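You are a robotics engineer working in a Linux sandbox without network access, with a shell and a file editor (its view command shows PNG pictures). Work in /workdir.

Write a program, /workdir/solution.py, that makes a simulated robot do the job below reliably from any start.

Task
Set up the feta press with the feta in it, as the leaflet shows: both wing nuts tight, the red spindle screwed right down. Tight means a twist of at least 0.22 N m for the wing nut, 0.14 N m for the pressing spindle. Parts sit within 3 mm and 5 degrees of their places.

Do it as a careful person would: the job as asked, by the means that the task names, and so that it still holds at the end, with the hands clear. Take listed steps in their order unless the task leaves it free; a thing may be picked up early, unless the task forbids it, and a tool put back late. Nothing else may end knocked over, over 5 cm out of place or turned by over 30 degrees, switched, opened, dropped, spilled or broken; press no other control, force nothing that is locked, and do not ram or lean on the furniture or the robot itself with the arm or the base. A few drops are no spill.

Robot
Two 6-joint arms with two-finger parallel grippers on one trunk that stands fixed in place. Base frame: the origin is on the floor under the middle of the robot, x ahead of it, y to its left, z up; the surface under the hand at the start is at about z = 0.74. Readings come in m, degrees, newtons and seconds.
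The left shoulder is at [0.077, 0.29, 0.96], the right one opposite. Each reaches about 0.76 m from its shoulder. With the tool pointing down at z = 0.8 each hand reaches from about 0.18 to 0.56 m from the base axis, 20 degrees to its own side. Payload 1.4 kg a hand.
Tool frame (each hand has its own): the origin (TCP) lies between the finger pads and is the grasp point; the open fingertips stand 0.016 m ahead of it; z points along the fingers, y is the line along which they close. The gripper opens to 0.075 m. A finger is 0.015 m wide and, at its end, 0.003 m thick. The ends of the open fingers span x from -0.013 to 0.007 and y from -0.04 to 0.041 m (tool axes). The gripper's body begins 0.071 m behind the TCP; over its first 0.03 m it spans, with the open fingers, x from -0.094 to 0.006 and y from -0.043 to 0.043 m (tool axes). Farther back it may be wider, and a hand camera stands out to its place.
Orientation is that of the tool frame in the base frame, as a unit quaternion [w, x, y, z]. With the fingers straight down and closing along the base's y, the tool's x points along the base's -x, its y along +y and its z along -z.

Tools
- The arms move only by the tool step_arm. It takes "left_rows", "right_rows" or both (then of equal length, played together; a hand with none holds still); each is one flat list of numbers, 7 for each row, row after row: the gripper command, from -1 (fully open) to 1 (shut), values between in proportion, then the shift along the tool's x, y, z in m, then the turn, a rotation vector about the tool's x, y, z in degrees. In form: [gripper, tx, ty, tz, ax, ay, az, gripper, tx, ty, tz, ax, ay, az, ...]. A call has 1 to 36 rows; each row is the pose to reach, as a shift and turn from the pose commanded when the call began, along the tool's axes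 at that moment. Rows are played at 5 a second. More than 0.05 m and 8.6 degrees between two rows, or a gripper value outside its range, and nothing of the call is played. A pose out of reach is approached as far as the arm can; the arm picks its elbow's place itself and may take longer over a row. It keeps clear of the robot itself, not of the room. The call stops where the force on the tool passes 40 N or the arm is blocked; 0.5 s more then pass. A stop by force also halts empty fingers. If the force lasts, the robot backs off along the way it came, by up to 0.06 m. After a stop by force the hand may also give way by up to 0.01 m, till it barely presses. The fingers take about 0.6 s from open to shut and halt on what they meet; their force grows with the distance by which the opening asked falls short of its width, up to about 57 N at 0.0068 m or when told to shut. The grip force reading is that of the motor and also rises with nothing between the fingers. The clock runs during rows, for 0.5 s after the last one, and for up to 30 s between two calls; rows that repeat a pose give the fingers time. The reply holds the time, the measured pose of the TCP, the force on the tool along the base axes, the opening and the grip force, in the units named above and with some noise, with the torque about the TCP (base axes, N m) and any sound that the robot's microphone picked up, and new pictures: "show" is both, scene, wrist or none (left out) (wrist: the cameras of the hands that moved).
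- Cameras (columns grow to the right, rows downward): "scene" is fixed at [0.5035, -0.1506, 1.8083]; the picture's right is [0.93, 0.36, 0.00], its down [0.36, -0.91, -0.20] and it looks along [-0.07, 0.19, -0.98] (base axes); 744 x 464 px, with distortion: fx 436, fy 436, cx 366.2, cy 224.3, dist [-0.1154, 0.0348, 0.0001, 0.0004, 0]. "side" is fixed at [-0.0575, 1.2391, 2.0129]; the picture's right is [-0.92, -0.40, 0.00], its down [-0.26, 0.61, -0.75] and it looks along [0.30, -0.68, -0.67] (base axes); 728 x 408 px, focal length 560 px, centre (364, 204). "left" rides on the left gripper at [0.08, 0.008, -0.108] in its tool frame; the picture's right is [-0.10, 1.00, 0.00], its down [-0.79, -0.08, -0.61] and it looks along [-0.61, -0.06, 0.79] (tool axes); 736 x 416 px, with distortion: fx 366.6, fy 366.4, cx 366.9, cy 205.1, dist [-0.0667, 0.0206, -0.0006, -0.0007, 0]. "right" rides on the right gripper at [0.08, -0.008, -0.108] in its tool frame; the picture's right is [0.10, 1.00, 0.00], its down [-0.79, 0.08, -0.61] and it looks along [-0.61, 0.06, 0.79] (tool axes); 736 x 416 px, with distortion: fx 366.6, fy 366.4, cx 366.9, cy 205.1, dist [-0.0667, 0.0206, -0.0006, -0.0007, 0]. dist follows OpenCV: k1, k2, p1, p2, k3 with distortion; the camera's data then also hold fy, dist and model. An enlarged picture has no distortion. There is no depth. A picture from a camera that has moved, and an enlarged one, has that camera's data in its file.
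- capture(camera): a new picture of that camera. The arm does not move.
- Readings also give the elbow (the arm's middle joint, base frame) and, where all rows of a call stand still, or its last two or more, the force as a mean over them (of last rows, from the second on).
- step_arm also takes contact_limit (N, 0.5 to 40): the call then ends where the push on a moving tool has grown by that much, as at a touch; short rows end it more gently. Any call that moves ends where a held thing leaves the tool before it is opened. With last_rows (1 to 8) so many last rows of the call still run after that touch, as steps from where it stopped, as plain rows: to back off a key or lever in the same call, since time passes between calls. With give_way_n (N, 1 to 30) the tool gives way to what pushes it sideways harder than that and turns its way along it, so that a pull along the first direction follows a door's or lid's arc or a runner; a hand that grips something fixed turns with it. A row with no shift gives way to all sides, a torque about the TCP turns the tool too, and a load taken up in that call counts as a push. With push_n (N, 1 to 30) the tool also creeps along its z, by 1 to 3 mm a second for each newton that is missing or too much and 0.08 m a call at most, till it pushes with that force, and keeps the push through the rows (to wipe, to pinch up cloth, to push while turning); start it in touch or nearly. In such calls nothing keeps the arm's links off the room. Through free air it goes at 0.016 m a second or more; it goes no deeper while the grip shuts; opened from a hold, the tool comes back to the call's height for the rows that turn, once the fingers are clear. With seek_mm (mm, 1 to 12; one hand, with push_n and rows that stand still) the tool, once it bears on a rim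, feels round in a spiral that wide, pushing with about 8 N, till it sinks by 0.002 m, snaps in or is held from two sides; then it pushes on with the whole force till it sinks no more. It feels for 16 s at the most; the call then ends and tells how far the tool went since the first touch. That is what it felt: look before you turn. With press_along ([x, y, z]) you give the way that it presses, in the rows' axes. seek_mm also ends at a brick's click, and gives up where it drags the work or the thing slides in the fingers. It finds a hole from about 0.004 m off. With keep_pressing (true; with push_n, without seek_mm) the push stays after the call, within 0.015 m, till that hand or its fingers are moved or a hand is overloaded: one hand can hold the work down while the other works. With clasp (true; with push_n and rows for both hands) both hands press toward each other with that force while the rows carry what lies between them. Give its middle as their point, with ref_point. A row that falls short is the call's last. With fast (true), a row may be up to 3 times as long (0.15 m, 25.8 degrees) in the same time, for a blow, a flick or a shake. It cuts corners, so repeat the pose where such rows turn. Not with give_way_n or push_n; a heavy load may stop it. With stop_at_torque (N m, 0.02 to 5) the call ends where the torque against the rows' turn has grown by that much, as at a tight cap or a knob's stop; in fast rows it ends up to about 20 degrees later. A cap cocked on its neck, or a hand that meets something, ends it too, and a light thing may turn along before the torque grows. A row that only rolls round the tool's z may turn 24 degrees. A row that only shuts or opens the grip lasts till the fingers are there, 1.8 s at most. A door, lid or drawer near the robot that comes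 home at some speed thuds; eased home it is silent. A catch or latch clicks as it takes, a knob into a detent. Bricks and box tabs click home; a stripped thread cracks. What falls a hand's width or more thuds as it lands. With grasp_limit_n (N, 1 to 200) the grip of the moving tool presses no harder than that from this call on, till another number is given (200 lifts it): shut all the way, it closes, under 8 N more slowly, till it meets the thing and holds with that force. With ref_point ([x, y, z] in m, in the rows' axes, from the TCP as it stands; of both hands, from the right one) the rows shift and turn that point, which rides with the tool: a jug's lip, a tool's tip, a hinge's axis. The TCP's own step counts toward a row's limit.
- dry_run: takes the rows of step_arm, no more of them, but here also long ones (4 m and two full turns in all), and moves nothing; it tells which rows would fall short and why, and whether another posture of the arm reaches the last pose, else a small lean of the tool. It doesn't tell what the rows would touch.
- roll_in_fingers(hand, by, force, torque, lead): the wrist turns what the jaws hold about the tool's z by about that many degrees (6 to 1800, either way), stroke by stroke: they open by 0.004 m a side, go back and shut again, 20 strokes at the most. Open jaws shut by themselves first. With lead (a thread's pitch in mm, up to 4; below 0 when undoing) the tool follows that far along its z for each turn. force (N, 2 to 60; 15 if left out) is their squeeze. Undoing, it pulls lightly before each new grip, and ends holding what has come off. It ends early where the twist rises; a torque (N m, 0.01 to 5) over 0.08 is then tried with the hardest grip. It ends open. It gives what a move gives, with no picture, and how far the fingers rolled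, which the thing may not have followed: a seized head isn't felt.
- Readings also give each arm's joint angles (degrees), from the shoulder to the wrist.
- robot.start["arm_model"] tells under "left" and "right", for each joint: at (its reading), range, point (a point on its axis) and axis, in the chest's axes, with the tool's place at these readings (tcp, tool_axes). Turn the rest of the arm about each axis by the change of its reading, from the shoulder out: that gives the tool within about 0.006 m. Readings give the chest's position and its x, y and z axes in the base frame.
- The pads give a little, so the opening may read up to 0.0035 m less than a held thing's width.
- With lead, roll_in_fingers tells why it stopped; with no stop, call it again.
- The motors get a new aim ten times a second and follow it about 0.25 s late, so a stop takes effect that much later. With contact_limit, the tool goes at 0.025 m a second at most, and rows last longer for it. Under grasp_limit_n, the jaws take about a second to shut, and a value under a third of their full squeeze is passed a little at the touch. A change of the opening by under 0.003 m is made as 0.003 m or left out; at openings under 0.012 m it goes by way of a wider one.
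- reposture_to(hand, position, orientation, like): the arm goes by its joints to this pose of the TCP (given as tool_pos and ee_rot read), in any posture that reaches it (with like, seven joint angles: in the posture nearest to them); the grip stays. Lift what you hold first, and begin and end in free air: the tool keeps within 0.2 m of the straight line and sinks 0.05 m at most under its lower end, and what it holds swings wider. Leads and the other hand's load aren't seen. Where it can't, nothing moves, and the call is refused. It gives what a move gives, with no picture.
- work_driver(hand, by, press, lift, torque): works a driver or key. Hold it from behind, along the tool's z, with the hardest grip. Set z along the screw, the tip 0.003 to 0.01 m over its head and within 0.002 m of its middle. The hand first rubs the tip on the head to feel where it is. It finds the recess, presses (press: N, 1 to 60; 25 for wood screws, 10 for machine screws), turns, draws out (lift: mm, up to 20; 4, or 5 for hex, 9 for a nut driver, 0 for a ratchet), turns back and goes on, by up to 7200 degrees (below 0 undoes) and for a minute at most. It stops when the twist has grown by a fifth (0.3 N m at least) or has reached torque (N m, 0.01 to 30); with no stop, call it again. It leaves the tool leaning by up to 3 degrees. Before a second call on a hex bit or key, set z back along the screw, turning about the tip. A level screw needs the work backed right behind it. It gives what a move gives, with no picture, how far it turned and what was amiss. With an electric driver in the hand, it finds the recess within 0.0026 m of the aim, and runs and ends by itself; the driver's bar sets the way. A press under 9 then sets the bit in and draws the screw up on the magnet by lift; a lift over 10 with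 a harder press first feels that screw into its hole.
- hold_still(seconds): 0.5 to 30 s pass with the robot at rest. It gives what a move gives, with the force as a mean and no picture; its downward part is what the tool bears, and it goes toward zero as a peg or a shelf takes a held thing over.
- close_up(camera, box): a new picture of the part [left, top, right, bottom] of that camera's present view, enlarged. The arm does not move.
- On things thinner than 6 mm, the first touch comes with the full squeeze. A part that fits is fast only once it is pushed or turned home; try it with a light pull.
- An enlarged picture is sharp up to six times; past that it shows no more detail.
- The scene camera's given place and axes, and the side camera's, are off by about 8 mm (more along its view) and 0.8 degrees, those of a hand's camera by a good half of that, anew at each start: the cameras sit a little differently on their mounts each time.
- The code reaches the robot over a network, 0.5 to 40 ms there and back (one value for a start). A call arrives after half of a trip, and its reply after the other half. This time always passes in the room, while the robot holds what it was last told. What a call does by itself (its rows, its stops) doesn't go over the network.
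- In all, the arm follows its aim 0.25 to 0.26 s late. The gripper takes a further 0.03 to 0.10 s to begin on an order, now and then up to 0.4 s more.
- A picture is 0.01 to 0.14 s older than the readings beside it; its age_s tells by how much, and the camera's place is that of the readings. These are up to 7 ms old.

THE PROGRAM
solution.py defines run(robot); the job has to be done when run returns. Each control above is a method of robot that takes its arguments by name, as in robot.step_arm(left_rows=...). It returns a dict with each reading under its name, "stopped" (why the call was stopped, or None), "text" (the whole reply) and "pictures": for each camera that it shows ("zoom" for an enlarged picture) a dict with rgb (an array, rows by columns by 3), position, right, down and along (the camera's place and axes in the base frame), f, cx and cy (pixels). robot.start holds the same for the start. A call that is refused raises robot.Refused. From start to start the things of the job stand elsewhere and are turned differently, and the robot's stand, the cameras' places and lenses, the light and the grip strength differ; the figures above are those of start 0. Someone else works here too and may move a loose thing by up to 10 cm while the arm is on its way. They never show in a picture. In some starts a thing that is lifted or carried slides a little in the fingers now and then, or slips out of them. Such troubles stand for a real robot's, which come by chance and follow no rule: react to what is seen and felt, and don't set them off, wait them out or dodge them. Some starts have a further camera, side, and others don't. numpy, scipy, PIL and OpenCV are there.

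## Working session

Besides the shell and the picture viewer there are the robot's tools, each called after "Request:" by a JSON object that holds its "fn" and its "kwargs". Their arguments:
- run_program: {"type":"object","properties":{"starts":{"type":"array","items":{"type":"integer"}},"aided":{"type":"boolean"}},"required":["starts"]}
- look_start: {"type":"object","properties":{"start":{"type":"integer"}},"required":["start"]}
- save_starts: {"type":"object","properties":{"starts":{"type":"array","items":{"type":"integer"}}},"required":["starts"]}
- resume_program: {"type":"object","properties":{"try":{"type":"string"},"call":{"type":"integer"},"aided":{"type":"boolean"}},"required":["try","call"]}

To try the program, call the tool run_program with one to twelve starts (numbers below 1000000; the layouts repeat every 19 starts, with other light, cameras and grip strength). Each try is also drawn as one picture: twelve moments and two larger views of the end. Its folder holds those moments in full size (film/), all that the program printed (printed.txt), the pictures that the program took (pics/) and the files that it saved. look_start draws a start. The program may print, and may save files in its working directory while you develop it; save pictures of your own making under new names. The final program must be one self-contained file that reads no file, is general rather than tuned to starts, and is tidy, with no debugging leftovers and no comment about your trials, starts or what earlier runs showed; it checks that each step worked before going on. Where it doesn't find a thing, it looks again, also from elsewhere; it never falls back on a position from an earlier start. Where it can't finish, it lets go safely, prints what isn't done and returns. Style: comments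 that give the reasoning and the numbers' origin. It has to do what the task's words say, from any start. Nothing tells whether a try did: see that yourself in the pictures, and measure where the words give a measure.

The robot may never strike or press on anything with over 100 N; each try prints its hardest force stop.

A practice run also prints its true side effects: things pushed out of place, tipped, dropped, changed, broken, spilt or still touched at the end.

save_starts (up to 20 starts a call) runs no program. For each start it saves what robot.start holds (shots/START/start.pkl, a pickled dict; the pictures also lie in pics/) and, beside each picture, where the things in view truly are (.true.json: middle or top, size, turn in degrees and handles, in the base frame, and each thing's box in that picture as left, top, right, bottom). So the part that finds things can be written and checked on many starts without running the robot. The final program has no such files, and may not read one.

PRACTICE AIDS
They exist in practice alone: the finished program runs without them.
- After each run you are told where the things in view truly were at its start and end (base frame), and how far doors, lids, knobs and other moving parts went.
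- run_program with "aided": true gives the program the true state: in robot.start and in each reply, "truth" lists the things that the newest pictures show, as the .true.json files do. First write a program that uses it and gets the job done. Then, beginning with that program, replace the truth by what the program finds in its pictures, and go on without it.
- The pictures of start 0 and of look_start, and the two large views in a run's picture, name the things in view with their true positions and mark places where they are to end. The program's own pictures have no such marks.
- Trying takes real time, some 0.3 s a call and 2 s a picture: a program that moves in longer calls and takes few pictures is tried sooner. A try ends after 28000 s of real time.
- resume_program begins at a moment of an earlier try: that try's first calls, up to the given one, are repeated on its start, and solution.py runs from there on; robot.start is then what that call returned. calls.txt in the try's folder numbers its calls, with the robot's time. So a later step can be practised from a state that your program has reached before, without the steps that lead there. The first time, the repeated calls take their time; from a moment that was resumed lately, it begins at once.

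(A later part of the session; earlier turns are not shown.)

```bash
cd /workdir/dev/src; cat p70_rig.py
```

```text
# --------------------------------------------------------------------------------------
# Moving and looking
# --------------------------------------------------------------------------------------
class Trouble(Exception):
    """A step didn't work out as planned; it is worth another try."""


class Lost(Trouble):
    """A thing isn't where it was believed to be."""

    def __init__(self, thing, why="isn't where it was"):
        super().__init__(f"the {thing.kind} {why}")
        self.thing = thing


class Stuck(Lost):
    """No grip can get at a thing, if it is where it seems to be."""


class Blocked(Trouble):
    """The arm has met something where there should be nothing."""


STRIDE, SWING = 0.04, 7.5 * DEG  # the most for one row: a little under what step_arm allows
SHORT = "a row fell short"  # which ends a call without counting as a stop
# Out of the scene camera's way; with a load, still over the table.
PARKED = {hand: joints(hand, pose((0.1, 0.55 * s, 1.0), rot(Z, 80 * s) @ DOWN)) for hand, s in zip(HANDS, (1, -1))}
ASIDE = {hand: joints(hand, pose((0.4, 0.42 * s, 0.95), rot(Z, 30 * s) @ DOWN)) for hand, s in zip(HANDS, (1, -1))}
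LANDMARKS = ("base", "green board", "tray", "drain", "mould", "feta", "plate", "tube", "bar", "spindle")
# By how much a thing on the table may have moved: hardly, or noticeably.
STILL, NUDGED, PUSHED = spread(0, 0), spread((0.7, 0.7, 0.05), (0.03, 0.03, 0.5)), spread((10, 10, 0.5), (0.5, 0.5, 12))
SCREWED = spread((0.3, 0.3, 2), (0.5, 0.5, 15))  # a part on its thread may not have followed the fingers


def rows_apart(A, B):
    d = gap(A, B)
    return max(np.linalg.norm(d[:3]) / STRIDE, np.linalg.norm(d[3:]) / SWING)


class Rig:
    def __init__(self, robot):
        self.robot, self.world = robot, World(robot.start)
        self.arms = list(self.world.arms.values())
        self.lenses = {name: Picture(robot.start["pictures"][name]) for name in (*HANDS, "scene")}

    def call(self, control, **arguments):
        try:
            reply = getattr(self.robot, control)(**arguments)
        except self.robot.Refused as refusal:
            raise Trouble(f"{control} was refused: {refusal}") from refusal
        for arm in self.arms:
            if arm.hand + "_tool_pos" in reply:
                arm.note(reply)
        return reply

    def play(self, arm, readings, **options):
        """Leads the tool through poses, given as they should read; tells whether it was stopped. The rows
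        count from the reading, not from the last command: what the arm trails by then cancels, and a stop
        leaves nothing to track."""
        while True:
            rows, last, turn = [], arm.read, np.zeros(3)
            while readings and len(rows) < 36 * 7:
                n = max(int(np.ceil(rows_apart(last, readings[0]) / (3 if options.get("fast") else 1) - 0.05)), 1)
                last = nudge(last, gap(last, readings[0]) / n)
                readings = readings[n == 1:]
                step = inv(arm.read) @ last
                short = rotvec(step[:3, :3]) / DEG
                turn = min(short, short - 360 * unit(short), key=lambda v: np.linalg.norm(v - turn))  # on past 180 degrees
                rows += [arm.grip, *step[:3, 3], *turn]
            arm.asked = last
            stopped = self.call("step_arm", **{arm.hand + "_rows": [float(v) for v in rows]}, **options)["stopped"]
            if arm.held and (arm.width < max(0.3 * arm.pinch, arm.pinch - 7 * MM) or "left the tool" in (stopped or "")):
                raise Lost(arm.held, "has slipped")
            if not stopped and rows_apart(arm.read, last) > 0.7:
                self.call("hold_still", seconds=1)  # it may still be moving, and a picture would then mislead
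                return SHORT
            if stopped or not readings:
                return stopped

    def move(self, arm, T, **options):
        """In a straight line to the true pose T."""
        return self.play(arm, [forward(arm.hand, arm.aim(T))[0]] * 2, **options)

    def back_off(self, arm):
        """Draws the open fingers back along themselves; at the end of its reach, the tool leans as it goes."""
        self.move(arm, attainable(arm.hand, moved(arm.T, back=BACK_OFF), arm.aims))

    def steer(self, arm, T, within=MM):
        """To T in free air. Friction leaves the tool off at random, by some 0.7 mm sideways and 1 mm in
        height, so it is tried again while it is off by more than within, or twice that in height."""
        for k in range(4):
            if self.move(arm, T) not in (None, SHORT) or (k and np.linalg.norm(gap(arm.T, T)[:3]) > 8 * MM):
                raise Blocked("the arm was stopped on its way")
            if np.linalg.norm(gap(arm.T, T) * [1, 1, 0.5, 0.04, 0.04, 0.04]) < within:
                break

    def feel(self, arm, T, limit):
        """To T or to a touch; tells whether it touched. Friction may feign a touch, but a true one stops a second try as well."""
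        for k in range(6):
            before = arm.T
            if not self.move(arm, T, contact_limit=limit):
                return False
            if k and np.linalg.norm(gap(before, arm.T)[:3]) < 2 * MM:
                break
        return True

    def jaws(self, arm, width, **options):
        arm.grip = float(np.clip(1 - 2 * width / OPEN, -1, 1))
        self.play(arm, [arm.read], **options)

    def route(self, arm, goal):
        """Tool readings on the way to the joint readings goal: up, across by the joints, and down again, no
        higher than it takes to keep 15 mm clear. An empty hand also keeps above the rods' height, in case
        something has been moved; a load is carried low, in case it slips."""
        def climb(q, level):
            T = forward(arm.hand, q)[0]
            ups = np.linspace(0, max(level - T[2, 3], 0), 6)[1:]
            low, high = np.minimum(LOWEST, q), np.maximum(HIGHEST, q)
            tools = [attainable(arm.hand, shifted(T, up * Z), functools.partial(joints, arm.hand)) if up else T for up in ups]
            return [q, *joints(arm.hand, np.array(tools), low[2]).clip(low, high)]

        load = apply(arm.held.local, arm.held.shape.cloud) if arm.held else np.zeros((1, 3))
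        far = np.linalg.norm(forward(arm.hand, goal)[0][:3, 3] - arm.read[:3, 3]) > 0.08
        relief, bent, best = Relief(self.world), arm.bent(goal), None
        for level, draw_in in itertools.product(np.arange(0.91 if far and not arm.held else 0.79, 1.12, 0.03), (0, 25)):
            rise, fall = climb(arm.q, level), climb(goal, level)[::-1]
            halfway = ((rise[-1] + fall[0]) / 2 + draw_in * np.array([0, -1, 0.5, 0, 0, 0])).clip(LOWEST, HIGHEST)
            corners = rise + [halfway] + fall
            path = [q for a, b in zip(corners, corners[1:]) for q in np.linspace(a, b, int(np.abs(b - a).max() / 2.5) + 2)[1:]]
            chains = [forward(arm.hand, q + bent) for q in path]
            tools = np.array([shifted(chain[0], arm.errors[12:15]) for chain in chains])
            wrists = np.array([chain[1][3:5] for chain in chains]) - 45 * MM * Z
            lack = np.max([relief.gripper_lack(tools, arm.width, level=2), relief.lack(wrists, 2),
                           relief.lack(load @ tools[:, :3, :3].transpose(0, 2, 1) + tools[:, None, :3, 3], 2)], 0)
            lengths = np.linalg.norm(np.diff(tools[:, :3, 3], axis=0), axis=1)
            sideways = np.linalg.norm(np.diff(tools[:, :2], axis=0) * [0.1, 0.1, 0.1, 1], axis=(1, 2))
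            risk = float(np.maximum(lack[1:] + 6 * MM, 0) @ sideways)
            cost = lengths.sum() + 1e4 * risk
            if best is None or cost < best[0]:
                best = cost, path, (rise[-1], fall[0])
            if not risk:
                break
        _, path, corners = best
        readings, last = [], arm.read
        poses = [forward(arm.hand, q)[0] for q in path]
        for q, T, following in zip(path, poses, poses[1:] + [None]):
            at_corner = any(np.allclose(q, corner) for corner in corners) and rows_apart(last, T) > 0.05
            if following is None or at_corner or rows_apart(last, following) > 1:
                readings += [T] * (1 + at_corner)  # the arm trails, and would cut the corner
                last = T
        return readings + [last]

    def fly(self, arm, goal):
        for _ in range(3):
            stopped = self.play(arm, self.route(arm, goal))
            if not stopped:
                break
            if stopped != SHORT:
                raise Blocked("the arm was stopped on its way")

    def park(self, arm):
        goal = (ASIDE if arm.held else PARKED)[arm.hand]
        if np.abs(arm.q - goal).max() > 10:
            self.fly(arm, goal)

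    def travel(self, arm, T):
        """To the true pose T, or as near to it as the arm gets at that height. One arm works at a time."""
        self.park(self.arms[arm is self.arms[0]])
        reading = forward(arm.hand, arm.aim(attainable(arm.hand, T, arm.aims)))[0]
        self.fly(arm, joints(arm.hand, reading, LOWEST[2]).clip(LOWEST, HIGHEST))

    def measure(self, thing, picture, camera, *slacks, mover=None, within=None):
        """Fits the thing in the picture. True: seen and taken in. False: not there. None: out of sight.
        slacks: by how much it, or the mover that it rides on, may have moved, likeliest first; a later one
        has to fit clearly better. within: narrows the search."""
        world, mover, best = self.world, mover or thing, None
        blockers, lever = world.blockers(thing, camera), about(thing.T[:3, 3] - mover.T[:3, 3])
        for k, slack in enumerate(slacks or [STILL]):
            cov = 2 * (world.doubt(thing, camera) + lever @ slack @ lever.T)  # wide, since the filter tends to be too sure
            if within is not None:
                cov = np.linalg.inv(np.linalg.inv(cov) + np.linalg.inv(within))
            fit = Fit(picture, camera.T, thing.shape, thing.T, cov, blockers)
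            if not fit.in_view:
                return None
            leap = gap(thing.T, fit.T)
            handicap = 0.05 + 3 / len(fit.sight.edge) + 0.008 * leap @ np.linalg.solve(cov, leap)  # few edges are easily fitted by chance
            merit = fit.support + 0.4 * min(fit.tint, 0.75) - k * handicap
            if convincing(thing.kind, fit, 0.06 if k else -0.06, 0.35) and not world.is_twin(thing, fit.T) and (best is None or merit > best[0]):
                best = merit, fit, slack
        if best is None:
            return False
        world.loosen(mover, best[2])
        world.accept(thing, camera, best[1])
        return True

    def snap(self, arm):
        return Picture(self.call("capture", camera=arm.hand)["pictures"][arm.hand])

    def enlarged(self, picture, camera, points, most=4):
        """A close-up of the part of the picture that shows these points."""
        u = picture.project(apply(inv(camera.T), points))
        low, high = u.min(0) - 25, u.max(0) + 25
        size = picture.size * np.clip(((high - low) / picture.size).max(), 1 / most, 1)
        corner = np.clip((low + high - size) / 2, 0, picture.size - size)
        box = [int(v) for v in np.r_[corner, corner + size]]
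        return Picture(self.call("close_up", camera=camera.kind, box=box)["pictures"]["zoom"])

    def share(self, thing, picture, camera):
        """How much of a thing's edges the picture should show."""
        return Sight(picture, camera.T, thing.shape, thing.T, self.world.blockers(thing, camera)).share

    def get_bearings(self, arm, picture, skip=None):
        """Measures whatever large things the picture shows and the filter isn't sure of, largest first."""
        for thing in sorted(self.world.all(*LANDMARKS), key=lambda t: LANDMARKS.index(t.kind)):
            unsure = np.trace(self.world.doubt(thing, arm.camera)[:3, :3]) > (1.5 * MM) ** 2
            if unsure and thing not in (skip, arm.held) and np.linalg.norm(thing.T[:3, 3] - arm.T[:3, 3]) < 0.4:
                if self.share(thing, picture, arm.camera) > 0.45:
                    self.measure(thing, picture, arm.camera)

    def witnesses(self, picture, camera, skip=None):
        """The base and what shows clearly on it, each with how well the picture should show it, best first.
        The tray is see-through, and the mould hides most of the drain plate and of what is put into it."""
        group = self.world.group(self.world.base)
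        kinds = "base", "mould" if any(t.kind == "mould" for t in group) else "drain", "tube", "bar", "spindle"
        worths = [(self.share(t, picture, camera) * np.sqrt(t.shape.radius / group[0].shape.radius), t) for t in group if t.kind in kinds and t is not skip]
        return sorted(worths, key=lambda pair: -pair[0])

    def check_press(self, picture, camera, skip=None):
        """Measures the base and what is on it. Whatever is seen first tells whether it has moved."""
        base, witnesses = self.world.base, self.witnesses(picture, camera, skip)
        for k, (worth, thing) in enumerate(witnesses[:3]):
            if worth > 0.1 and self.measure(thing, picture, camera, NUDGED, PUSHED, mover=base):
                for worth, other in witnesses[k + 1:]:
                    if worth > 0.07:
                        self.measure(other, picture, camera)
                return
        if witnesses[0][0] > 0.2:
            raise Lost(base)

    def lookout(self, arm, T):
        """A tool pose at the height of T and near it, from which the camera sees the press past the load."""
        now, relief, best = arm.T, Relief(self.world), (-np.inf, T)
        for aside in np.vstack([0 * Z, ring(0.06, 0, n=8), ring(0.12, 0, n=8)]):
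            arm.T = attainable(arm.hand, shifted(T, aside), arm.aims)  # for a moment, to see what would hide what
            lack = max(relief.gripper_lack(arm.T[None], arm.width, level=2)[0], relief.lack(apply(arm.held.T, arm.held.shape.cloud), 2))
            if leeway(arm.aims(arm.T)) > 0 and lack < 0:
                worth = min(self.witnesses(self.lenses[arm.hand], arm.camera)[0][0], 0.35) - np.linalg.norm(aside)
                best = max(best, (worth, arm.T), key=lambda pair: pair[0])
        arm.T = now
        return best[1]

    def viewpoint(self, arm, point, distance, roll=0):
        """A tool pose from which the hand's camera sees the point beyond its fingertips, from as nearly
        above as may be, with the wrist about at the given roll."""
        mount = arm.camera.local
        seen = apply(mount, distance * unit(np.array([0, -0.2, 1])))
        turns = [rot(Z, yaw) @ DOWN @ rot(Y, lean) for yaw in range(0, 360, 15) for lean in range(-45, 46, 15)]
        tools = np.array([pose(point - R @ seen, R) for R in turns])
        q, slant = arm.aims(tools), np.arccos(unit((tools @ mount)[:, :3, 3] - point)[:, 2]) / DEG
        cost = np.abs(q[:, 4]) / 60 + np.abs(q[:, 5] - roll) / 30 + (slant / 50) ** 2 + np.maximum(8 - leeway(q), 0)
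        cost += 500 * np.maximum(Relief(self.world).gripper_lack(tools, arm.width, level=2) + 30 * MM, 0)
        return tools[cost.argmin()]


# --------------------------------------------------------------------------------------
# Surveying the table
# --------------------------------------------------------------------------------------
LYING = spread((15, 15, 0.15), (0.08, 0.08, 5))  # a thing as first found
PERCHED = spread((0, 0, 3), (8, 8, 0))  # and beyond that, one that has fallen onto the press


def square_about(point, half):
    return point[0] - half, point[0] + half, point[1] - half, point[1] + half


class Surveyor(Rig):
    def calibrate(self, arm):
        """The fingers tell how the camera is mounted; the base, seen from two sides, how the arm errs."""
        world, base = self.world, self.world.base
        fingers = Thing(world, "jaws", np.eye(4), spread(0.15, 0.2), arm)
        for roll in (-35, 35):
            self.travel(arm, self.viewpoint(arm, apply(base.T, 30 * MM * Z), 0.32, roll))
            picture = self.snap(arm)
            fingers.shape = jaws_shape(arm.width)
            fit = Fit(picture, arm.camera.T, fingers.shape, fingers.T, world.doubt(fingers, arm.camera), [(RAIL, arm.T, MM)])
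            if fit.support > 0.4:
                world.accept(fingers, arm.camera, fit)
            if not self.measure(base, picture, arm.camera):
                raise Lost(base)
            self.get_bearings(arm, picture)

    def overview(self):
        """The table as the scene camera sees it with both arms aside: whole, and three times enlarged."""
        for arm in self.arms:
            self.park(arm)
        whole = Picture(self.call("capture", camera="scene")["pictures"]["scene"])
        x0, x1, y0, y1 = WORKPLACE
        grid = np.array(list(itertools.product(np.linspace(x0, x1, 12), np.linspace(y0, y1, 24), [TABLE + 0.02])))
        u = whole.project(apply(inv(self.world.scene.T), grid))
        size = whole.size // 3
        low, high = np.clip([u.min(0), u.max(0) - size], 0, whole.size - size)
        shots = []
        for corner in itertools.product(*[np.linspace(a, b, int((b - a) / (0.92 * s)) + 2).astype(int) for a, b, s in zip(low, high, size)]):
            if ((u > corner) & (u < corner + size)).all(1).any():
                shots.append(self.call("close_up", camera="scene", box=[int(v) for v in (*corner, *(corner + size))])["pictures"]["zoom"])
        return whole, mosaic(shots)

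    def discover(self, thing, picture, camera, area=None, rests=None, on=None):
        """Puts a thing, with whatever rides on it, at the most convincing fit of its kind in the picture.
        on: what it has fallen onto, if that isn't the table."""
        world, kind, before = self.world, thing.kind, (thing.T, list(self.world.things))
        group = world.group(thing)
        world.things = others = [t for t in world.things if t not in group]
        area = area or (max(WORKPLACE[0], world.edge - 0.02), *WORKPLACE[1:])
        for fit in scan(world, picture, camera, kind, area, rests, *([Relief(world).tops, PERCHED] if on else [])):
            extra = fluke(fit) + (0.09 if on else 0)  # the press is full of edges
            if group[1:] or (convincing(kind, fit, extra) and not world.is_twin(thing, fit.T)):
                T, doubt = (fit.T, PERCHED) if on else world.settle(kind, level(fit.T, kind))
                if group[1:] and T[:3, 0] @ before[0][:3, 0] < 0:  # the base looks the same from both ends
                    T = T @ pose(R=rot(Z, 180))
                world.reset(thing, T, LYING + doubt, on)
                world.things = others + group
                if self.measure(thing, picture, camera, STILL, spread(2, 6), within=spread(7, 12)):
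                    return True
                world.things = others
        world.reset(thing, before[0], LYING)
        world.things = before[1]
        return False

    def look_for(self, thing, point):
        """Looks for a thing round a point, with the camera of the hand on that side."""
        arm = self.world.arms["left" if point[1] > 0 else "right"]
        if arm.held:
            return False
        self.travel(arm, self.viewpoint(arm, np.r_[point[:2], TABLE], 0.36))
        picture = self.snap(arm)
        self.get_bearings(arm, picture)
        return self.discover(thing, picture, arm.camera, square_about(point, 0.16))

    def search(self, thing, near):
        """Looks near the point first, then all over the workplace."""
        places = np.array(list(itertools.product((0.3, 0.5), np.arange(-0.35, 0.6, 0.225), [TABLE]))) + max(self.world.edge - 0.2, 0) * X
        return any(self.look_for(thing, point) for point in [near, *sorted(places, key=lambda p: np.linalg.norm(p - near))])

    def take_stock(self, skip=None):
        """Checks on all loose things from above, and returns that picture. What isn't there is struck off."""
        world = self.world
        _, picture = self.overview()
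        if skip is not world.base and skip in world.things:
            world.things.remove(skip)
        gone = [t for t in world.all("green board", *PINCHES)
                if t.parent is None and t is not skip and self.measure(t, picture, world.scene, STILL, PUSHED) is False]
        world.things = [t for t in world.things if t not in gone or t is world.base]
        for thing in gone:
            self.discover(thing, picture, world.scene)
        return picture

    def fixture(self, kind, part):
        """Notes the peg, cradles or holder that a part hides as yet. What is learnt about its place goes for them too."""
        self.world.things.append(Thing(self.world, kind, np.eye(4), spread(0.5, 0.5), part))
        self.world.attach(self.world.things[-1], None, STILL)

    def survey(self):
        """Finds everything that the scene camera shows. Returns all parts, found or not."""
        world = self.world
        whole, picture = self.overview()
        world.things, sought = [], []

        def find(kind, area=None, where=picture):
            sought.append(Thing(world, kind, pose((0.4, 0, TABLE)), LYING))
            return sought[-1] if self.discover(sought[-1], where, world.scene, area, RESTS[kind][:1 if kind == "tube" else 2]) else None

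        world.base = find("base") or sought[0]
        if not world.things and not self.search(world.base, world.base.T[:3, 3]):
            raise Trouble("the base isn't to be found")
        x, y = world.base.T[:2, 3]
        world.edge = find_edge(whole, world.scene.T, x - 0.12) or x - 0.2
        find("leaflet", (x + 0.15, x + 0.45, y - 0.3, y + 0.3), whole)
        find("green board", (x - 0.15, x + 0.12, y - 0.5, y + 0.5))
        # The white board hardly stands out from the table, but the tubes on its pegs tell where it is:
        # these are 100 mm apart and 95 mm from its middle, on the side away from the base.
        board = Thing(world, "white board", np.eye(4), LYING)
        fits = [fit for fit in scan(world, picture, world.scene, "tube", WORKPLACE, RESTS["tube"][:1], lambda places: TABLE + BOARD)
                if convincing("tube", fit)]
        for a, b in itertools.combinations([fit.T[:3, 3] for fit in fits], 2):
            if abs(np.linalg.norm(a - b) - 0.1) < 8 * MM:
                out = unit(np.cross(a - b, Z)) * np.sign(np.cross(a - b, Z) @ (a - world.base.T[:3, 3]))
                board.local = pose(np.r_[((a + b) / 2 - 0.095 * out)[:2], TABLE], np.c_[out, np.cross(Z, out), Z])
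                world.reset(board, board.local, spread((3, 3, 0.15), (0.08, 0.08, 1.5)))
                world.things.append(board)
                self.measure(board, picture, world.scene)
                break
        else:
            find("white board", (x - 0.15, x + 0.12, y - 0.5, y + 0.5))
        for kind in ("bar", "drain", "mould", "plate", "tube", "tube", "spindle", "tray", "feta", "nut", "nut"):
            find(kind)
        for part in world.all("tube", "bar", "spindle"):
            if part.T[2, 2] > 0.9:
                self.fixture({"tube": "peg", "bar": "cradle", "spindle": "holder"}[part.kind], part)
            elif part.kind == "spindle":
                find("holder", square_about(part.T[:3, 3], 0.12))
        return [thing for thing in sought if thing.kind in PINCHES]
```

```bash
cd /workdir/dev/src; cat p30_picture.py p50_survey.py
```

```text
# --------------------------------------------------------------------------------------
# Pictures, and fitting a shape's pose to the edges and colours in one
# --------------------------------------------------------------------------------------
# Ranges of hue (degrees), saturation and brightness, wide enough for any of the cameras' casts.
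COLOURS = {
    "blue": (198, 230, 0.25, 1, 0.1, 1), "red": (-12, 19, 0.38, 1, 0.1, 1), "brown": (8, 28, 0.2, 0.68, 0.1, 0.75),
    "wood": (26, 39, 0.24, 0.6, 0.3, 1), "yellow": (37, 56, 0.35, 1, 0.2, 1), "brass": (35, 75, 0.36, 1, 0.1, 1),
    "green": (90, 170, 0.14, 1, 0.2, 1), "black": (-60, 300, 0, 0.35, 0, 0.33), "cream": (22, 110, 0, 0.38, 0.3, 1),
    "white": (-60, 300, 0, 0.17, 0.45, 1), "steel": (-60, 300, 0, 0.22, 0.25, 1),
}
PALE = ("cream", "white", "steel", "print")  # the table has these colours too, so they don't mark an outline
BINS = 8  # directions of edges


class Picture:
    def __init__(self, shot):
        self.rgb = shot["rgb"]
        self.told = pose(shot["position"], Rotation.from_matrix(np.c_[shot["right"], shot["down"], shot["along"]]).as_matrix())
        self.f = np.array([shot["f"], shot.get("fy", shot["f"])])
        self.centre = np.array([shot["cx"], shot["cy"]]) - 0.5  # counted from the first pixel's middle
        self.dist = shot.get("dist")
        self.size = np.array(self.rgb.shape[1::-1])
        self._colour, self._tints, self._edges = None, {}, {}

    def fine(self):
        return cv2.GaussianBlur(self.rgb.astype("f4"), (0, 0), 0.8)

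    def hsv(self):
        hue, sat, val = cv2.split(cv2.cvtColor(self.fine, cv2.COLOR_RGB2HSV))
        return np.where(hue > 300, hue - 360, hue), sat, val / 255

    def slopes(self):
        """For each direction, how clear an edge lies at each pixel, 0 to 255."""
        tensor = np.zeros((2, *self.size[::-1]), "f4")  # the gradient at twice its angle, so that both signs add up
        for channel in range(3):
            gx, gy = cv2.Sobel(self.fine[..., channel], -1, 1, 0, scale=1 / 8), cv2.Sobel(self.fine[..., channel], -1, 0, 1, scale=1 / 8)
            tensor[0] += cv2.blur(gx * gx - gy * gy, (3, 3))
            tensor[1] += cv2.blur(2 * gx * gy, (3, 3))
        power = np.hypot(*tensor) + 1e-6
        tensor /= power
        clear = 255 * power / (power + 12)
        return [(clear * np.clip((tensor[0] * float(np.cos(a)) + tensor[1] * float(np.sin(a)) - 0.55) / 0.35, 0, 1)).astype("u1")
                for a in np.arange(BINS) * 2 * np.pi / BINS]

    def project(self, points):
        """Pixels of points given in the camera's axes."""
        x = points[..., :2] / np.maximum(points[..., 2:], 1e-3)
        if self.dist is not None:
            r2 = np.minimum(x[..., :1] ** 2 + x[..., 1:] ** 2, 2.5)
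            x = x * (1 + r2 * (self.dist[0] + r2 * self.dist[1])).astype(x.dtype)
        return x * self.f.astype(x.dtype) + self.centre.astype(x.dtype)

    def shows(self, points, border=4):
        u = self.project(points)
        return (points[..., 2] > 0.03) & (u > border).all(-1) & (u < self.size - 1 - border).all(-1)

    def coloured(self, colour):
        """How well each pixel fits the colour, 0 to 1. Print has none of its own, but is full of edges."""
        if colour == "print":
            return np.minimum(cv2.GaussianBlur(np.max(self.slopes, 0).astype("f4"), (0, 0), 3) / 150, 1)
        fit, limits = np.ones(self.size[::-1], "f4"), np.reshape(COLOURS[colour], (3, 2)).tolist()
        hue_margin = np.where(self.hsv[1] < 0.1, np.float32(70), np.float32(4))  # near grey, the light decides the hue
        for v, (low, high), margin in zip(self.hsv, limits, (hue_margin, 0.08, 0.08)):
            np.minimum(fit, 1 - np.maximum(low - v, v - high) / margin, out=fit)
        return np.maximum(fit, 0, out=fit)

    def tint(self, colour, stride=1):
        """The same, in a map with every stride-th pixel."""
        if self._colour != colour:  # only one colour's maps are kept, to save memory
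            self._colour, self._tints = colour, {1: self.coloured(colour)}
        if stride not in self._tints:
            self._tints[stride] = cv2.GaussianBlur(self._tints[1], (0, 0), stride / 1.5)[::stride, ::stride].copy()
        return self._tints[stride]

    def edges(self, stride):
        """For each direction, how clear an edge lies within about a stride of each stride-th pixel."""
        if stride not in self._edges:
            reach = np.ones((stride // 2 * 2 + 1,) * 2, "u1")
            self._edges[stride] = np.array([cv2.GaussianBlur(cv2.dilate(m, reach)[::stride, ::stride] / np.float32(255), (0, 0), 0.8)
                                            for m in self.slopes])
        return self._edges[stride]


class Sight:
    """What a camera at C would see of a shape at T. blockers: (shape, pose, margin) of what may hide it."""

    def __init__(self, picture, C, shape, T, blockers=()):
        self.picture, self.C, self.shape = picture, C, shape
        eye = apply(inv(T), C[:3, 3])
        towards = unit(eye - shape.at)
        facing1, facing2 = np.sum(towards * shape.n1, 1), np.sum(towards * shape.n2, 1)
        outline = (facing1 > 0) != (facing2 > 0)
        edge = np.flatnonzero(outline | shape.sharp & (facing1 > 0.05) & (facing2 > 0.05))
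        skin = np.flatnonzero((np.sum(unit(eye - shape.skin) * shape.skin_normal, 1) > 0.3) & shape.skin_tinted)
        skin = skin[::len(skin) // 150 + 1]
        points = np.vstack([shape.at[edge], shape.skin[skin]])
        seen = ~shape.hides(eye, points, -0.15 * MM)
        whole = seen[:len(edge)].sum()
        seen &= picture.shows(apply(inv(C) @ T, points))
        # What a thing rests on must not hide its foot, so the rays end a little short.
        short = apply(T, points + 4 * MM * unit(eye - points))
        for other, at, margin in blockers:
            back = inv(at)
            seen[seen] = ~other.hides(apply(back, C[:3, 3]), apply(back, short[seen]), margin)
        self.edge, self.skin = edge[seen[:len(edge)]], skin[seen[len(edge):]]
        self.outline = outline[self.edge] & (np.array(shape.colours, object)[shape.piece[self.edge]] == shape.colour)
        self.share = len(self.edge) / max(whole, 1)
        if len(self.edge):
            self.place(T)

    def place(self, T):
        """Pixels and outward normals of the edge samples, and how a nudge of T moves them."""
        self.T, shape, C, i = T, self.shape, self.C, self.edge
        points = apply(inv(C) @ T, shape.at[i])
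        self.pixels = self.picture.project(points)
        slide = (self.picture.project(points[:, None] + 1e-5 * C[:3, :3]) - self.pixels[:, None]) / 1e-5
        arms = shape.at[i] @ T[:3, :3].T
        self.moves = np.concatenate([slide, np.cross(arms[:, :, None], slide, axis=1)], 1)
        along = unit(np.einsum("nk,nkj->nj", shape.along[i] @ T[:3, :3].T, slide))
        normals = np.c_[-along[:, 1], along[:, 0]]
        out = np.einsum("nk,nkj,nj->n", (shape.n1[i] + shape.n2[i]) @ T[:3, :3].T, slide, normals)
        self.normals = normals * np.where(out < 0, -1, 1)[:, None]

    def rate(self, nudges, stride, most=120):
        """A quick score, about 0 to 1, for each of many nudges of the pose."""
        picture, shape, T = self.picture, self.shape, self.T
        k = np.arange(0, len(self.edge), len(self.edge) // most + 1)
        skin = self.skin[::len(self.skin) // (most // 3) + 1]
        local = np.vstack([shape.at[self.edge[k]], shape.skin[skin]]).astype("f4")
        turns = self.C[:3, :3].T @ Rotation.from_rotvec(nudges[:, 3:]).as_matrix() @ T[:3, :3]
        shifts = (T[:3, 3] + nudges[:, :3] - self.C[:3, 3]) @ self.C[:3, :3]
        u = picture.project(local @ turns.transpose(0, 2, 1).astype("f4") + shifts[:, None].astype("f4")) / stride
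        edges = picture.edges(stride)
        height, width = edges.shape[1:]

        def index(v):
            v = (v + 0.5).astype("i4")
            return np.clip(v[..., 1], 0, height - 1) * width + np.clip(v[..., 0], 0, width - 1)

        normals = self.normals[k]
        bins = np.round(np.arctan2(normals[:, 1], normals[:, 0]) / np.pi * BINS).astype("i4") % BINS
        score = edges.take(index(u[:, :len(k)]) + bins * (height * width)).mean(1)
        tint = picture.tint(shape.colour, stride)
        if len(skin):
            score += 0.5 * tint.take(index(u[:, len(k):])).mean(1)
        rim = np.flatnonzero(self.outline[k])
        if len(rim) and shape.colour not in PALE:
            score -= 0.3 * tint.take(index(u[:, rim] + (1 + 2 / stride) * normals[rim].astype("f4"))).mean(1)
        return score / 1.5

    def peaks(self, reach):
        """The clearest edges within reach pixels across each sample: their offsets and their weights."""
        steps = np.arange(-reach - 2, reach + 3)
        along = self.normals[:, ::-1] * [1, -1]

        def read(image, offsets, aside=0.0):
            where = (self.pixels + aside * along)[:, None] + offsets[..., None] * self.normals[:, None]
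            return cv2.remap(image, where.astype("f4"), None, cv2.INTER_LINEAR, borderMode=cv2.BORDER_REPLICATE)

        profile = sum(read(self.picture.fine, steps, aside) for aside in (-1.5, 0, 1.5)) / 3
        slope = np.linalg.norm(profile[:, 2:] - profile[:, :-2], axis=2) / 2
        before, at, after = slope[:, :-2], slope[:, 1:-1], slope[:, 2:]
        offsets = steps[2:-2] + np.clip(0.5 * (before - after) / np.minimum(before - 2 * at + after, -1e-6), -1, 1)
        weights = np.where((at > before) & (at >= after), at ** 2 / (at ** 2 + 12), 0)
        if self.shape.colour not in PALE:  # an outline has the thing's colour on its inner side
            inside = read(self.picture.tint(self.shape.colour), offsets - 2)
            weights = weights * np.where(self.outline[:, None], 0.35 + 0.65 * inside, 1)
        return offsets, weights

    def tinted(self):
        """The share of the visible surface that has the thing's colour."""
        if not len(self.skin):
            return 1.0
        u = self.picture.project(apply(inv(self.C) @ self.T, self.shape.skin[self.skin]))
        u = np.clip(np.round(u).astype(int), 0, self.picture.size - 1)
        return float(self.picture.tint(self.shape.colour)[u[:, 1], u[:, 0]].mean())


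def match(offsets, weights, spread):
    """For each sample, the offset of the edge that probably is its own, and how probably it has one."""
    w = weights * np.exp(-0.5 * np.minimum((offsets / spread) ** 2, 50))
    w = w / (w.sum(1, keepdims=True) + 0.15)
    sure = w.sum(1)
    return (w * offsets).sum(1) / (sure + 1e-9), sure


def search(sight, cov, keep=3):
    """The few best-scoring nudges within the covariance: random trials that close in on their best."""
    rng = np.random.default_rng(0)
    root = np.linalg.cholesky(cov)
    moves = np.einsum("nkj,kl->njl", sight.moves, root).reshape(-1, 6)
    power, axes = np.linalg.eigh(moves.T @ moves / len(sight.edge))
    pixels, root = np.sqrt(np.maximum(power, 1e-6)), root @ axes  # pixels per sigma along each axis
    if pixels.max() < 1.5:
        return np.zeros((1, 6))
    stride = 2 ** int(np.clip(np.round(np.log2(pixels.max() / 4)), 1, 4))
    trials = rng.normal(size=(2500, 6)) * 1.4 * np.minimum(pixels / stride, 1)
    while True:
        score = sight.rate(trials @ root.T, stride) - 0.004 * np.sum(trials ** 2, 1)
        best = []
        for _ in range(keep if stride <= 2 else 8):
            best.append(trials[score.argmax()])
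            score[np.linalg.norm((trials - best[-1]) * pixels, axis=1) < 2 * stride] = -9
        best = np.array(best)
        if stride <= 2:
            break
        trials = np.repeat(best, 200, 0) + rng.normal(size=(1600, 6)) * np.minimum(0.5 * stride / pixels, 0.7)
        stride //= 2
    for spread in (1.5, 0.8):
        trials = best[:, None] + rng.normal(size=(keep, 200, 6)) * np.minimum(spread / pixels, 0.6)
        score = sight.rate(trials.reshape(-1, 6) @ root.T, 2).reshape(keep, -1) - 0.004 * np.sum(trials ** 2, 2)
        best = trials[np.arange(keep), score.argmax(1)]
    return best[score.max(1) > score.max() - 0.08] @ root.T


class Fit:
    """The pose near T, within the covariance of nudges, at which a shape best fits a picture."""

    def __init__(self, picture, C, shape, T, cov, blockers=()):
        self.T, self.score, self.support, self.tint, self.sight = T, -9.0, 0.0, 0.0, Sight(picture, C, shape, T, blockers)
        self.in_view = len(self.sight.edge) >= 20 and self.sight.share > 0.1
        if not self.in_view:
            return
        prior = np.linalg.inv(cov)
        for d in search(self.sight, cov):
            for spreads in [(3, 2), (1.5, 1), (1, 0.8)]:
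                sight = Sight(picture, C, shape, nudge(T, d), blockers)
                if len(sight.edge) < 15:
                    break
                offsets, weights = sight.peaks(int(2 * spreads[0]) + 1)
                J, step = np.einsum("nkj,nj->nk", sight.moves, sight.normals), np.zeros(6)
                # Samples less than 8 pixels apart share their errors.
                scale = np.median(np.linalg.norm(sight.moves[:, :3], axis=(1, 2))) / np.sqrt(2)  # pixels per metre
                worth = min(1.0, scale * shape.step / 8)
                for spread in np.repeat(spreads, 3):
                    miss, sure = match(offsets - (J @ step)[:, None], weights, spread)
                    w = sure * worth / spread ** 2
                    info = J.T @ (J * w[:, None])
                    step = step + np.linalg.solve(info + prior, J.T @ (w * miss) - prior @ (d + step))
                d = gap(T, nudge(sight.T, step))
            else:
                sight.place(nudge(T, d))
                support, tint, surprise = float(sure.mean()), sight.tinted(), float(d @ prior @ d)
                score = support + 0.4 * tint - 0.003 * surprise
                if score > self.score:
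                    self.T, self.sight, self.score, self.support, self.tint = sight.T, sight, score, support, tint
                    # Shading and the shape's own errors don't average out: a fit is worth about 14
                    # independent samples, each good to 0.4 pixels and 0.25 mm.
                    trust = min(1.0, 14 / (worth * sure.sum() + 1e-9)) * spread ** 2 / (0.4 ** 2 + (0.25 * MM * scale) ** 2)
                    self.info, self.pull = trust * info, trust * (info + prior) @ d


# --------------------------------------------------------------------------------------
# Finding things anywhere on the table
# --------------------------------------------------------------------------------------
UPRIGHT, ON_SIDE, UPSIDE_DOWN = np.eye(3), rot(X, 90), rot(X, 180)
# How a thing may rest, likeliest first, each with the turn about the vertical after which it looks the same (0: any).
RESTS = {kind: [(UPRIGHT, 180)] for kind in SHAPES} | {
    "nut": [(ON_SIDE, 360), (UPRIGHT, 180)], "spindle": [(ON_SIDE, 360), (UPRIGHT, 60), (UPSIDE_DOWN, 60)],
    "tube": [(UPRIGHT, 0), (ON_SIDE.T, 180)], "holder": [(UPRIGHT, 0)]}
# The least share of its edges, and of its surface in its colour, for a fit to count as the thing.
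CONVINCING = {"tray": (0.55, 0.0), "feta": (0.66, 0.6), "nut": (0.55, 0.45), "spindle": (0.42, 0.65),
              "holder": (0.58, 0.55), "white board": (0.3, 0.7), "leaflet": (0.5, 0.7)}
WORKPLACE = 0.15, 0.76, -0.5, 0.72  # x and y of all that the arms can reach on the table


def level(T, kind):
    """T, set straight into the nearest way of resting."""
    rest = max((rest for rest, _ in RESTS[kind]), key=lambda rest: rest[2] @ T[2, :3])
    R = Rotation.align_vectors([Z], [T[:3, :3] @ rest[2]])[0].as_matrix() @ T[:3, :3]
    return pose(apply(T, SHAPES[kind].middle) - R @ SHAPES[kind].middle, R)


def convincing(kind, fit, extra=0.0, colour=2.0):
    """Shadows and reflections take a thing's colour away; clearer edges make up for that, at the rate colour."""
    support, tint = CONVINCING.get(kind, (0.5, 0.55))
    return fit.support - colour * max(tint - fit.tint, 0) >= support + extra


def fluke(fit):
    """How much clearer a fit has to be if much of the thing would be hidden: the few edges left may fit by
    chance. Half of the feta is no more than any pale corner."""
    return 2 * max((0.9 if fit.sight.shape is SHAPES["feta"] else 0.7) - fit.sight.share, 0) ** 2


def mosaic(shots):
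    """Enlarged pictures of one camera, joined into one."""
    tiles = [Picture(shot) for shot in shots]
    f = tiles[0].f[0]
    corners = np.array([(np.array([0 * t.size, t.size]) - t.centre) * f / t.f for t in tiles])
    low = np.floor(corners.min((0, 1)))
    width, height = np.ceil(corners.max((0, 1)) - low).astype(int)
    total, weight = np.zeros((height, width, 3), "f4"), np.zeros((height, width), "f4")
    for t in tiles:
        M = np.c_[np.diag(f / t.f), -t.centre * f / t.f - low]
        fade = np.outer(*[np.minimum(np.arange(n), np.arange(n)[::-1]).clip(0, 40) for n in t.size[::-1]]).astype("f4")
        total += cv2.warpAffine(t.rgb * fade[..., None], M, (width, height))
        weight += cv2.warpAffine(fade, M, (width, height))
    total[weight == 0], weight[weight == 0] = 150, 1  # grey where no tile reaches
    total /= weight[..., None]
    return Picture(dict(shots[0], rgb=total.astype("u1"), cx=0.5 - low[0], cy=0.5 - low[1]))


def find_edge(picture, C, before):
    """x of the table's front edge: the nearest line along y, short of x = before, that is darker on its near side."""
    xs, ys = np.arange(0.1, before, MM), np.arange(-0.35, 0.6, 4 * MM)
    points = np.stack(np.broadcast_arrays(xs[:, None], ys, TABLE), -1)
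    grey = cv2.remap(picture.fine, picture.project(apply(inv(C), points)).astype("f4"), None, cv2.INTER_LINEAR).mean(2)
    rise = cv2.dilate(grey[4:] - grey[:-4], np.ones((7, 1)))  # the camera's error may slant the line
    clear = np.clip(rise / 15, 0, 1).mean(1)
    found = np.flatnonzero(clear > max(0.75, clear.max() - 0.1))
    return xs[found[-1]] - 3 * MM if len(found) else None


def scan(world, picture, camera, kind, area, rests=None, tops=None, doubt=0):
    """Fits of the kind, best first, with their middle in the area (x from, x to, y from, y to). They rest on
    the table or a board; or else, within the doubt, at the heights that the function tops gives for places."""
    shape, C = SHAPES[kind], camera.T
    middle = np.array([np.mean(area[:2]), np.mean(area[2:]), TABLE])
    far = np.linalg.norm(C[:3, 3] - middle)
    stride = 2 ** int(np.clip(np.round(np.log2(min(shape.radius / 9, 7 * MM) * picture.f[0] / far)), 1, 4))
    step = stride * far / picture.f[0]
    places = np.stack(np.broadcast_arrays(np.arange(*area[:2], step)[:, None], np.arange(*area[2:], step), TABLE), -1).reshape(-1, 3)
    if kind not in ON_TABLE:
        places[:, 2] = tops(places) if tops else world.ground(places) + CRADLED * (kind == "bar")
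    places = places[picture.shows(apply(inv(C), places))]
    if shape.colour not in PALE:  # only near its colour, of which no more than a thin rim may show
        u = np.round(picture.project(apply(inv(C), places + min(shape.middle[2], 0.02) * Z)) / 2).astype(int)
        near = np.ones((int(min(shape.radius, 0.04) / step) * stride + 1,) * 2)
        tint = cv2.dilate(cv2.erode(picture.tint(shape.colour, 2), np.ones((2, 2))), near)
        places = places[tint[np.clip(u[:, 1], 0, len(tint) - 1), np.clip(u[:, 0], 0, tint.shape[1] - 1)] > 0.5]
    for other in [] if tops else world.things:
        if other.kind not in FLAT + ("holder",) and kind not in FLAT + ("holder",):
            at, corners = apply(inv(other.T), places), other.shape.points
            free = (np.abs(at - other.shape.middle) > np.ptp(corners, axis=0) / 2 + np.abs(other.T[2, :3]) * 0.03).any(1)
            if other.kind == "leaflet":  # its print would fit anything
                free &= ~other.shape.hides(apply(inv(other.T), C[:3, 3]), at + 0.02 * Z, 0)
            places = places[free]
    tiles = np.floor(places[:, :2] / (0.25 * far))
    trials = []
    for rest, period in rests or RESTS[kind]:
        laid = shape.points @ rest.T
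        foot = np.r_[(laid.max(0) + laid.min(0))[:2] / 2, laid[:, 2].min()]
        turn = 2 * step / np.linalg.norm((laid - foot)[:, :2], axis=1).max() / DEG
        yaws = np.arange(-30, 30, turn) if kind == "leaflet" else np.linspace(0, period, int(period / turn) + 1, endpoint=False)
        for tile, yaw in itertools.product(np.unique(tiles, axis=0), yaws):
            here = places[(tiles == tile).all(1)]
            T = pose(here.mean(0), rot(Z, yaw)) @ pose(-foot, rest)
            sight = Sight(picture, C, shape, T)
            if len(sight.edge) >= 20:
                nudges = np.c_[here - here.mean(0), 0 * here]
                nudges = nudges[np.argsort(-sight.rate(nudges, stride, 30))[:40]]
                trials += [(score, nudge(T, d)) for score, d in zip(sight.rate(nudges, stride), nudges)]
    trials.sort(key=lambda trial: -trial[0])
    chosen, fits = [], []
    for score, T in trials[:3000]:
        if len(chosen) == 10 or score < 0.6 * trials[0][0]:
            break
        if all(np.linalg.norm(apply(T, shape.middle) - apply(A, shape.middle)) > 3 * step or np.trace(A[:3, :3].T @ T[:3, :3]) < 2.6 for A in chosen):
            chosen.append(T)
    blockers = world.blockers(None, camera)
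    for T in chosen:
        T, doubt = (T, doubt) if tops else world.settle(kind, T)
        cov = spread((step / MM, step / MM, 1), (1, 1, step / shape.radius / DEG)) + 2 * doubt
        fits.append(Fit(picture, C, shape, T, cov, blockers))
    return sorted(fits, key=lambda fit: fluke(fit) - fit.score)
```

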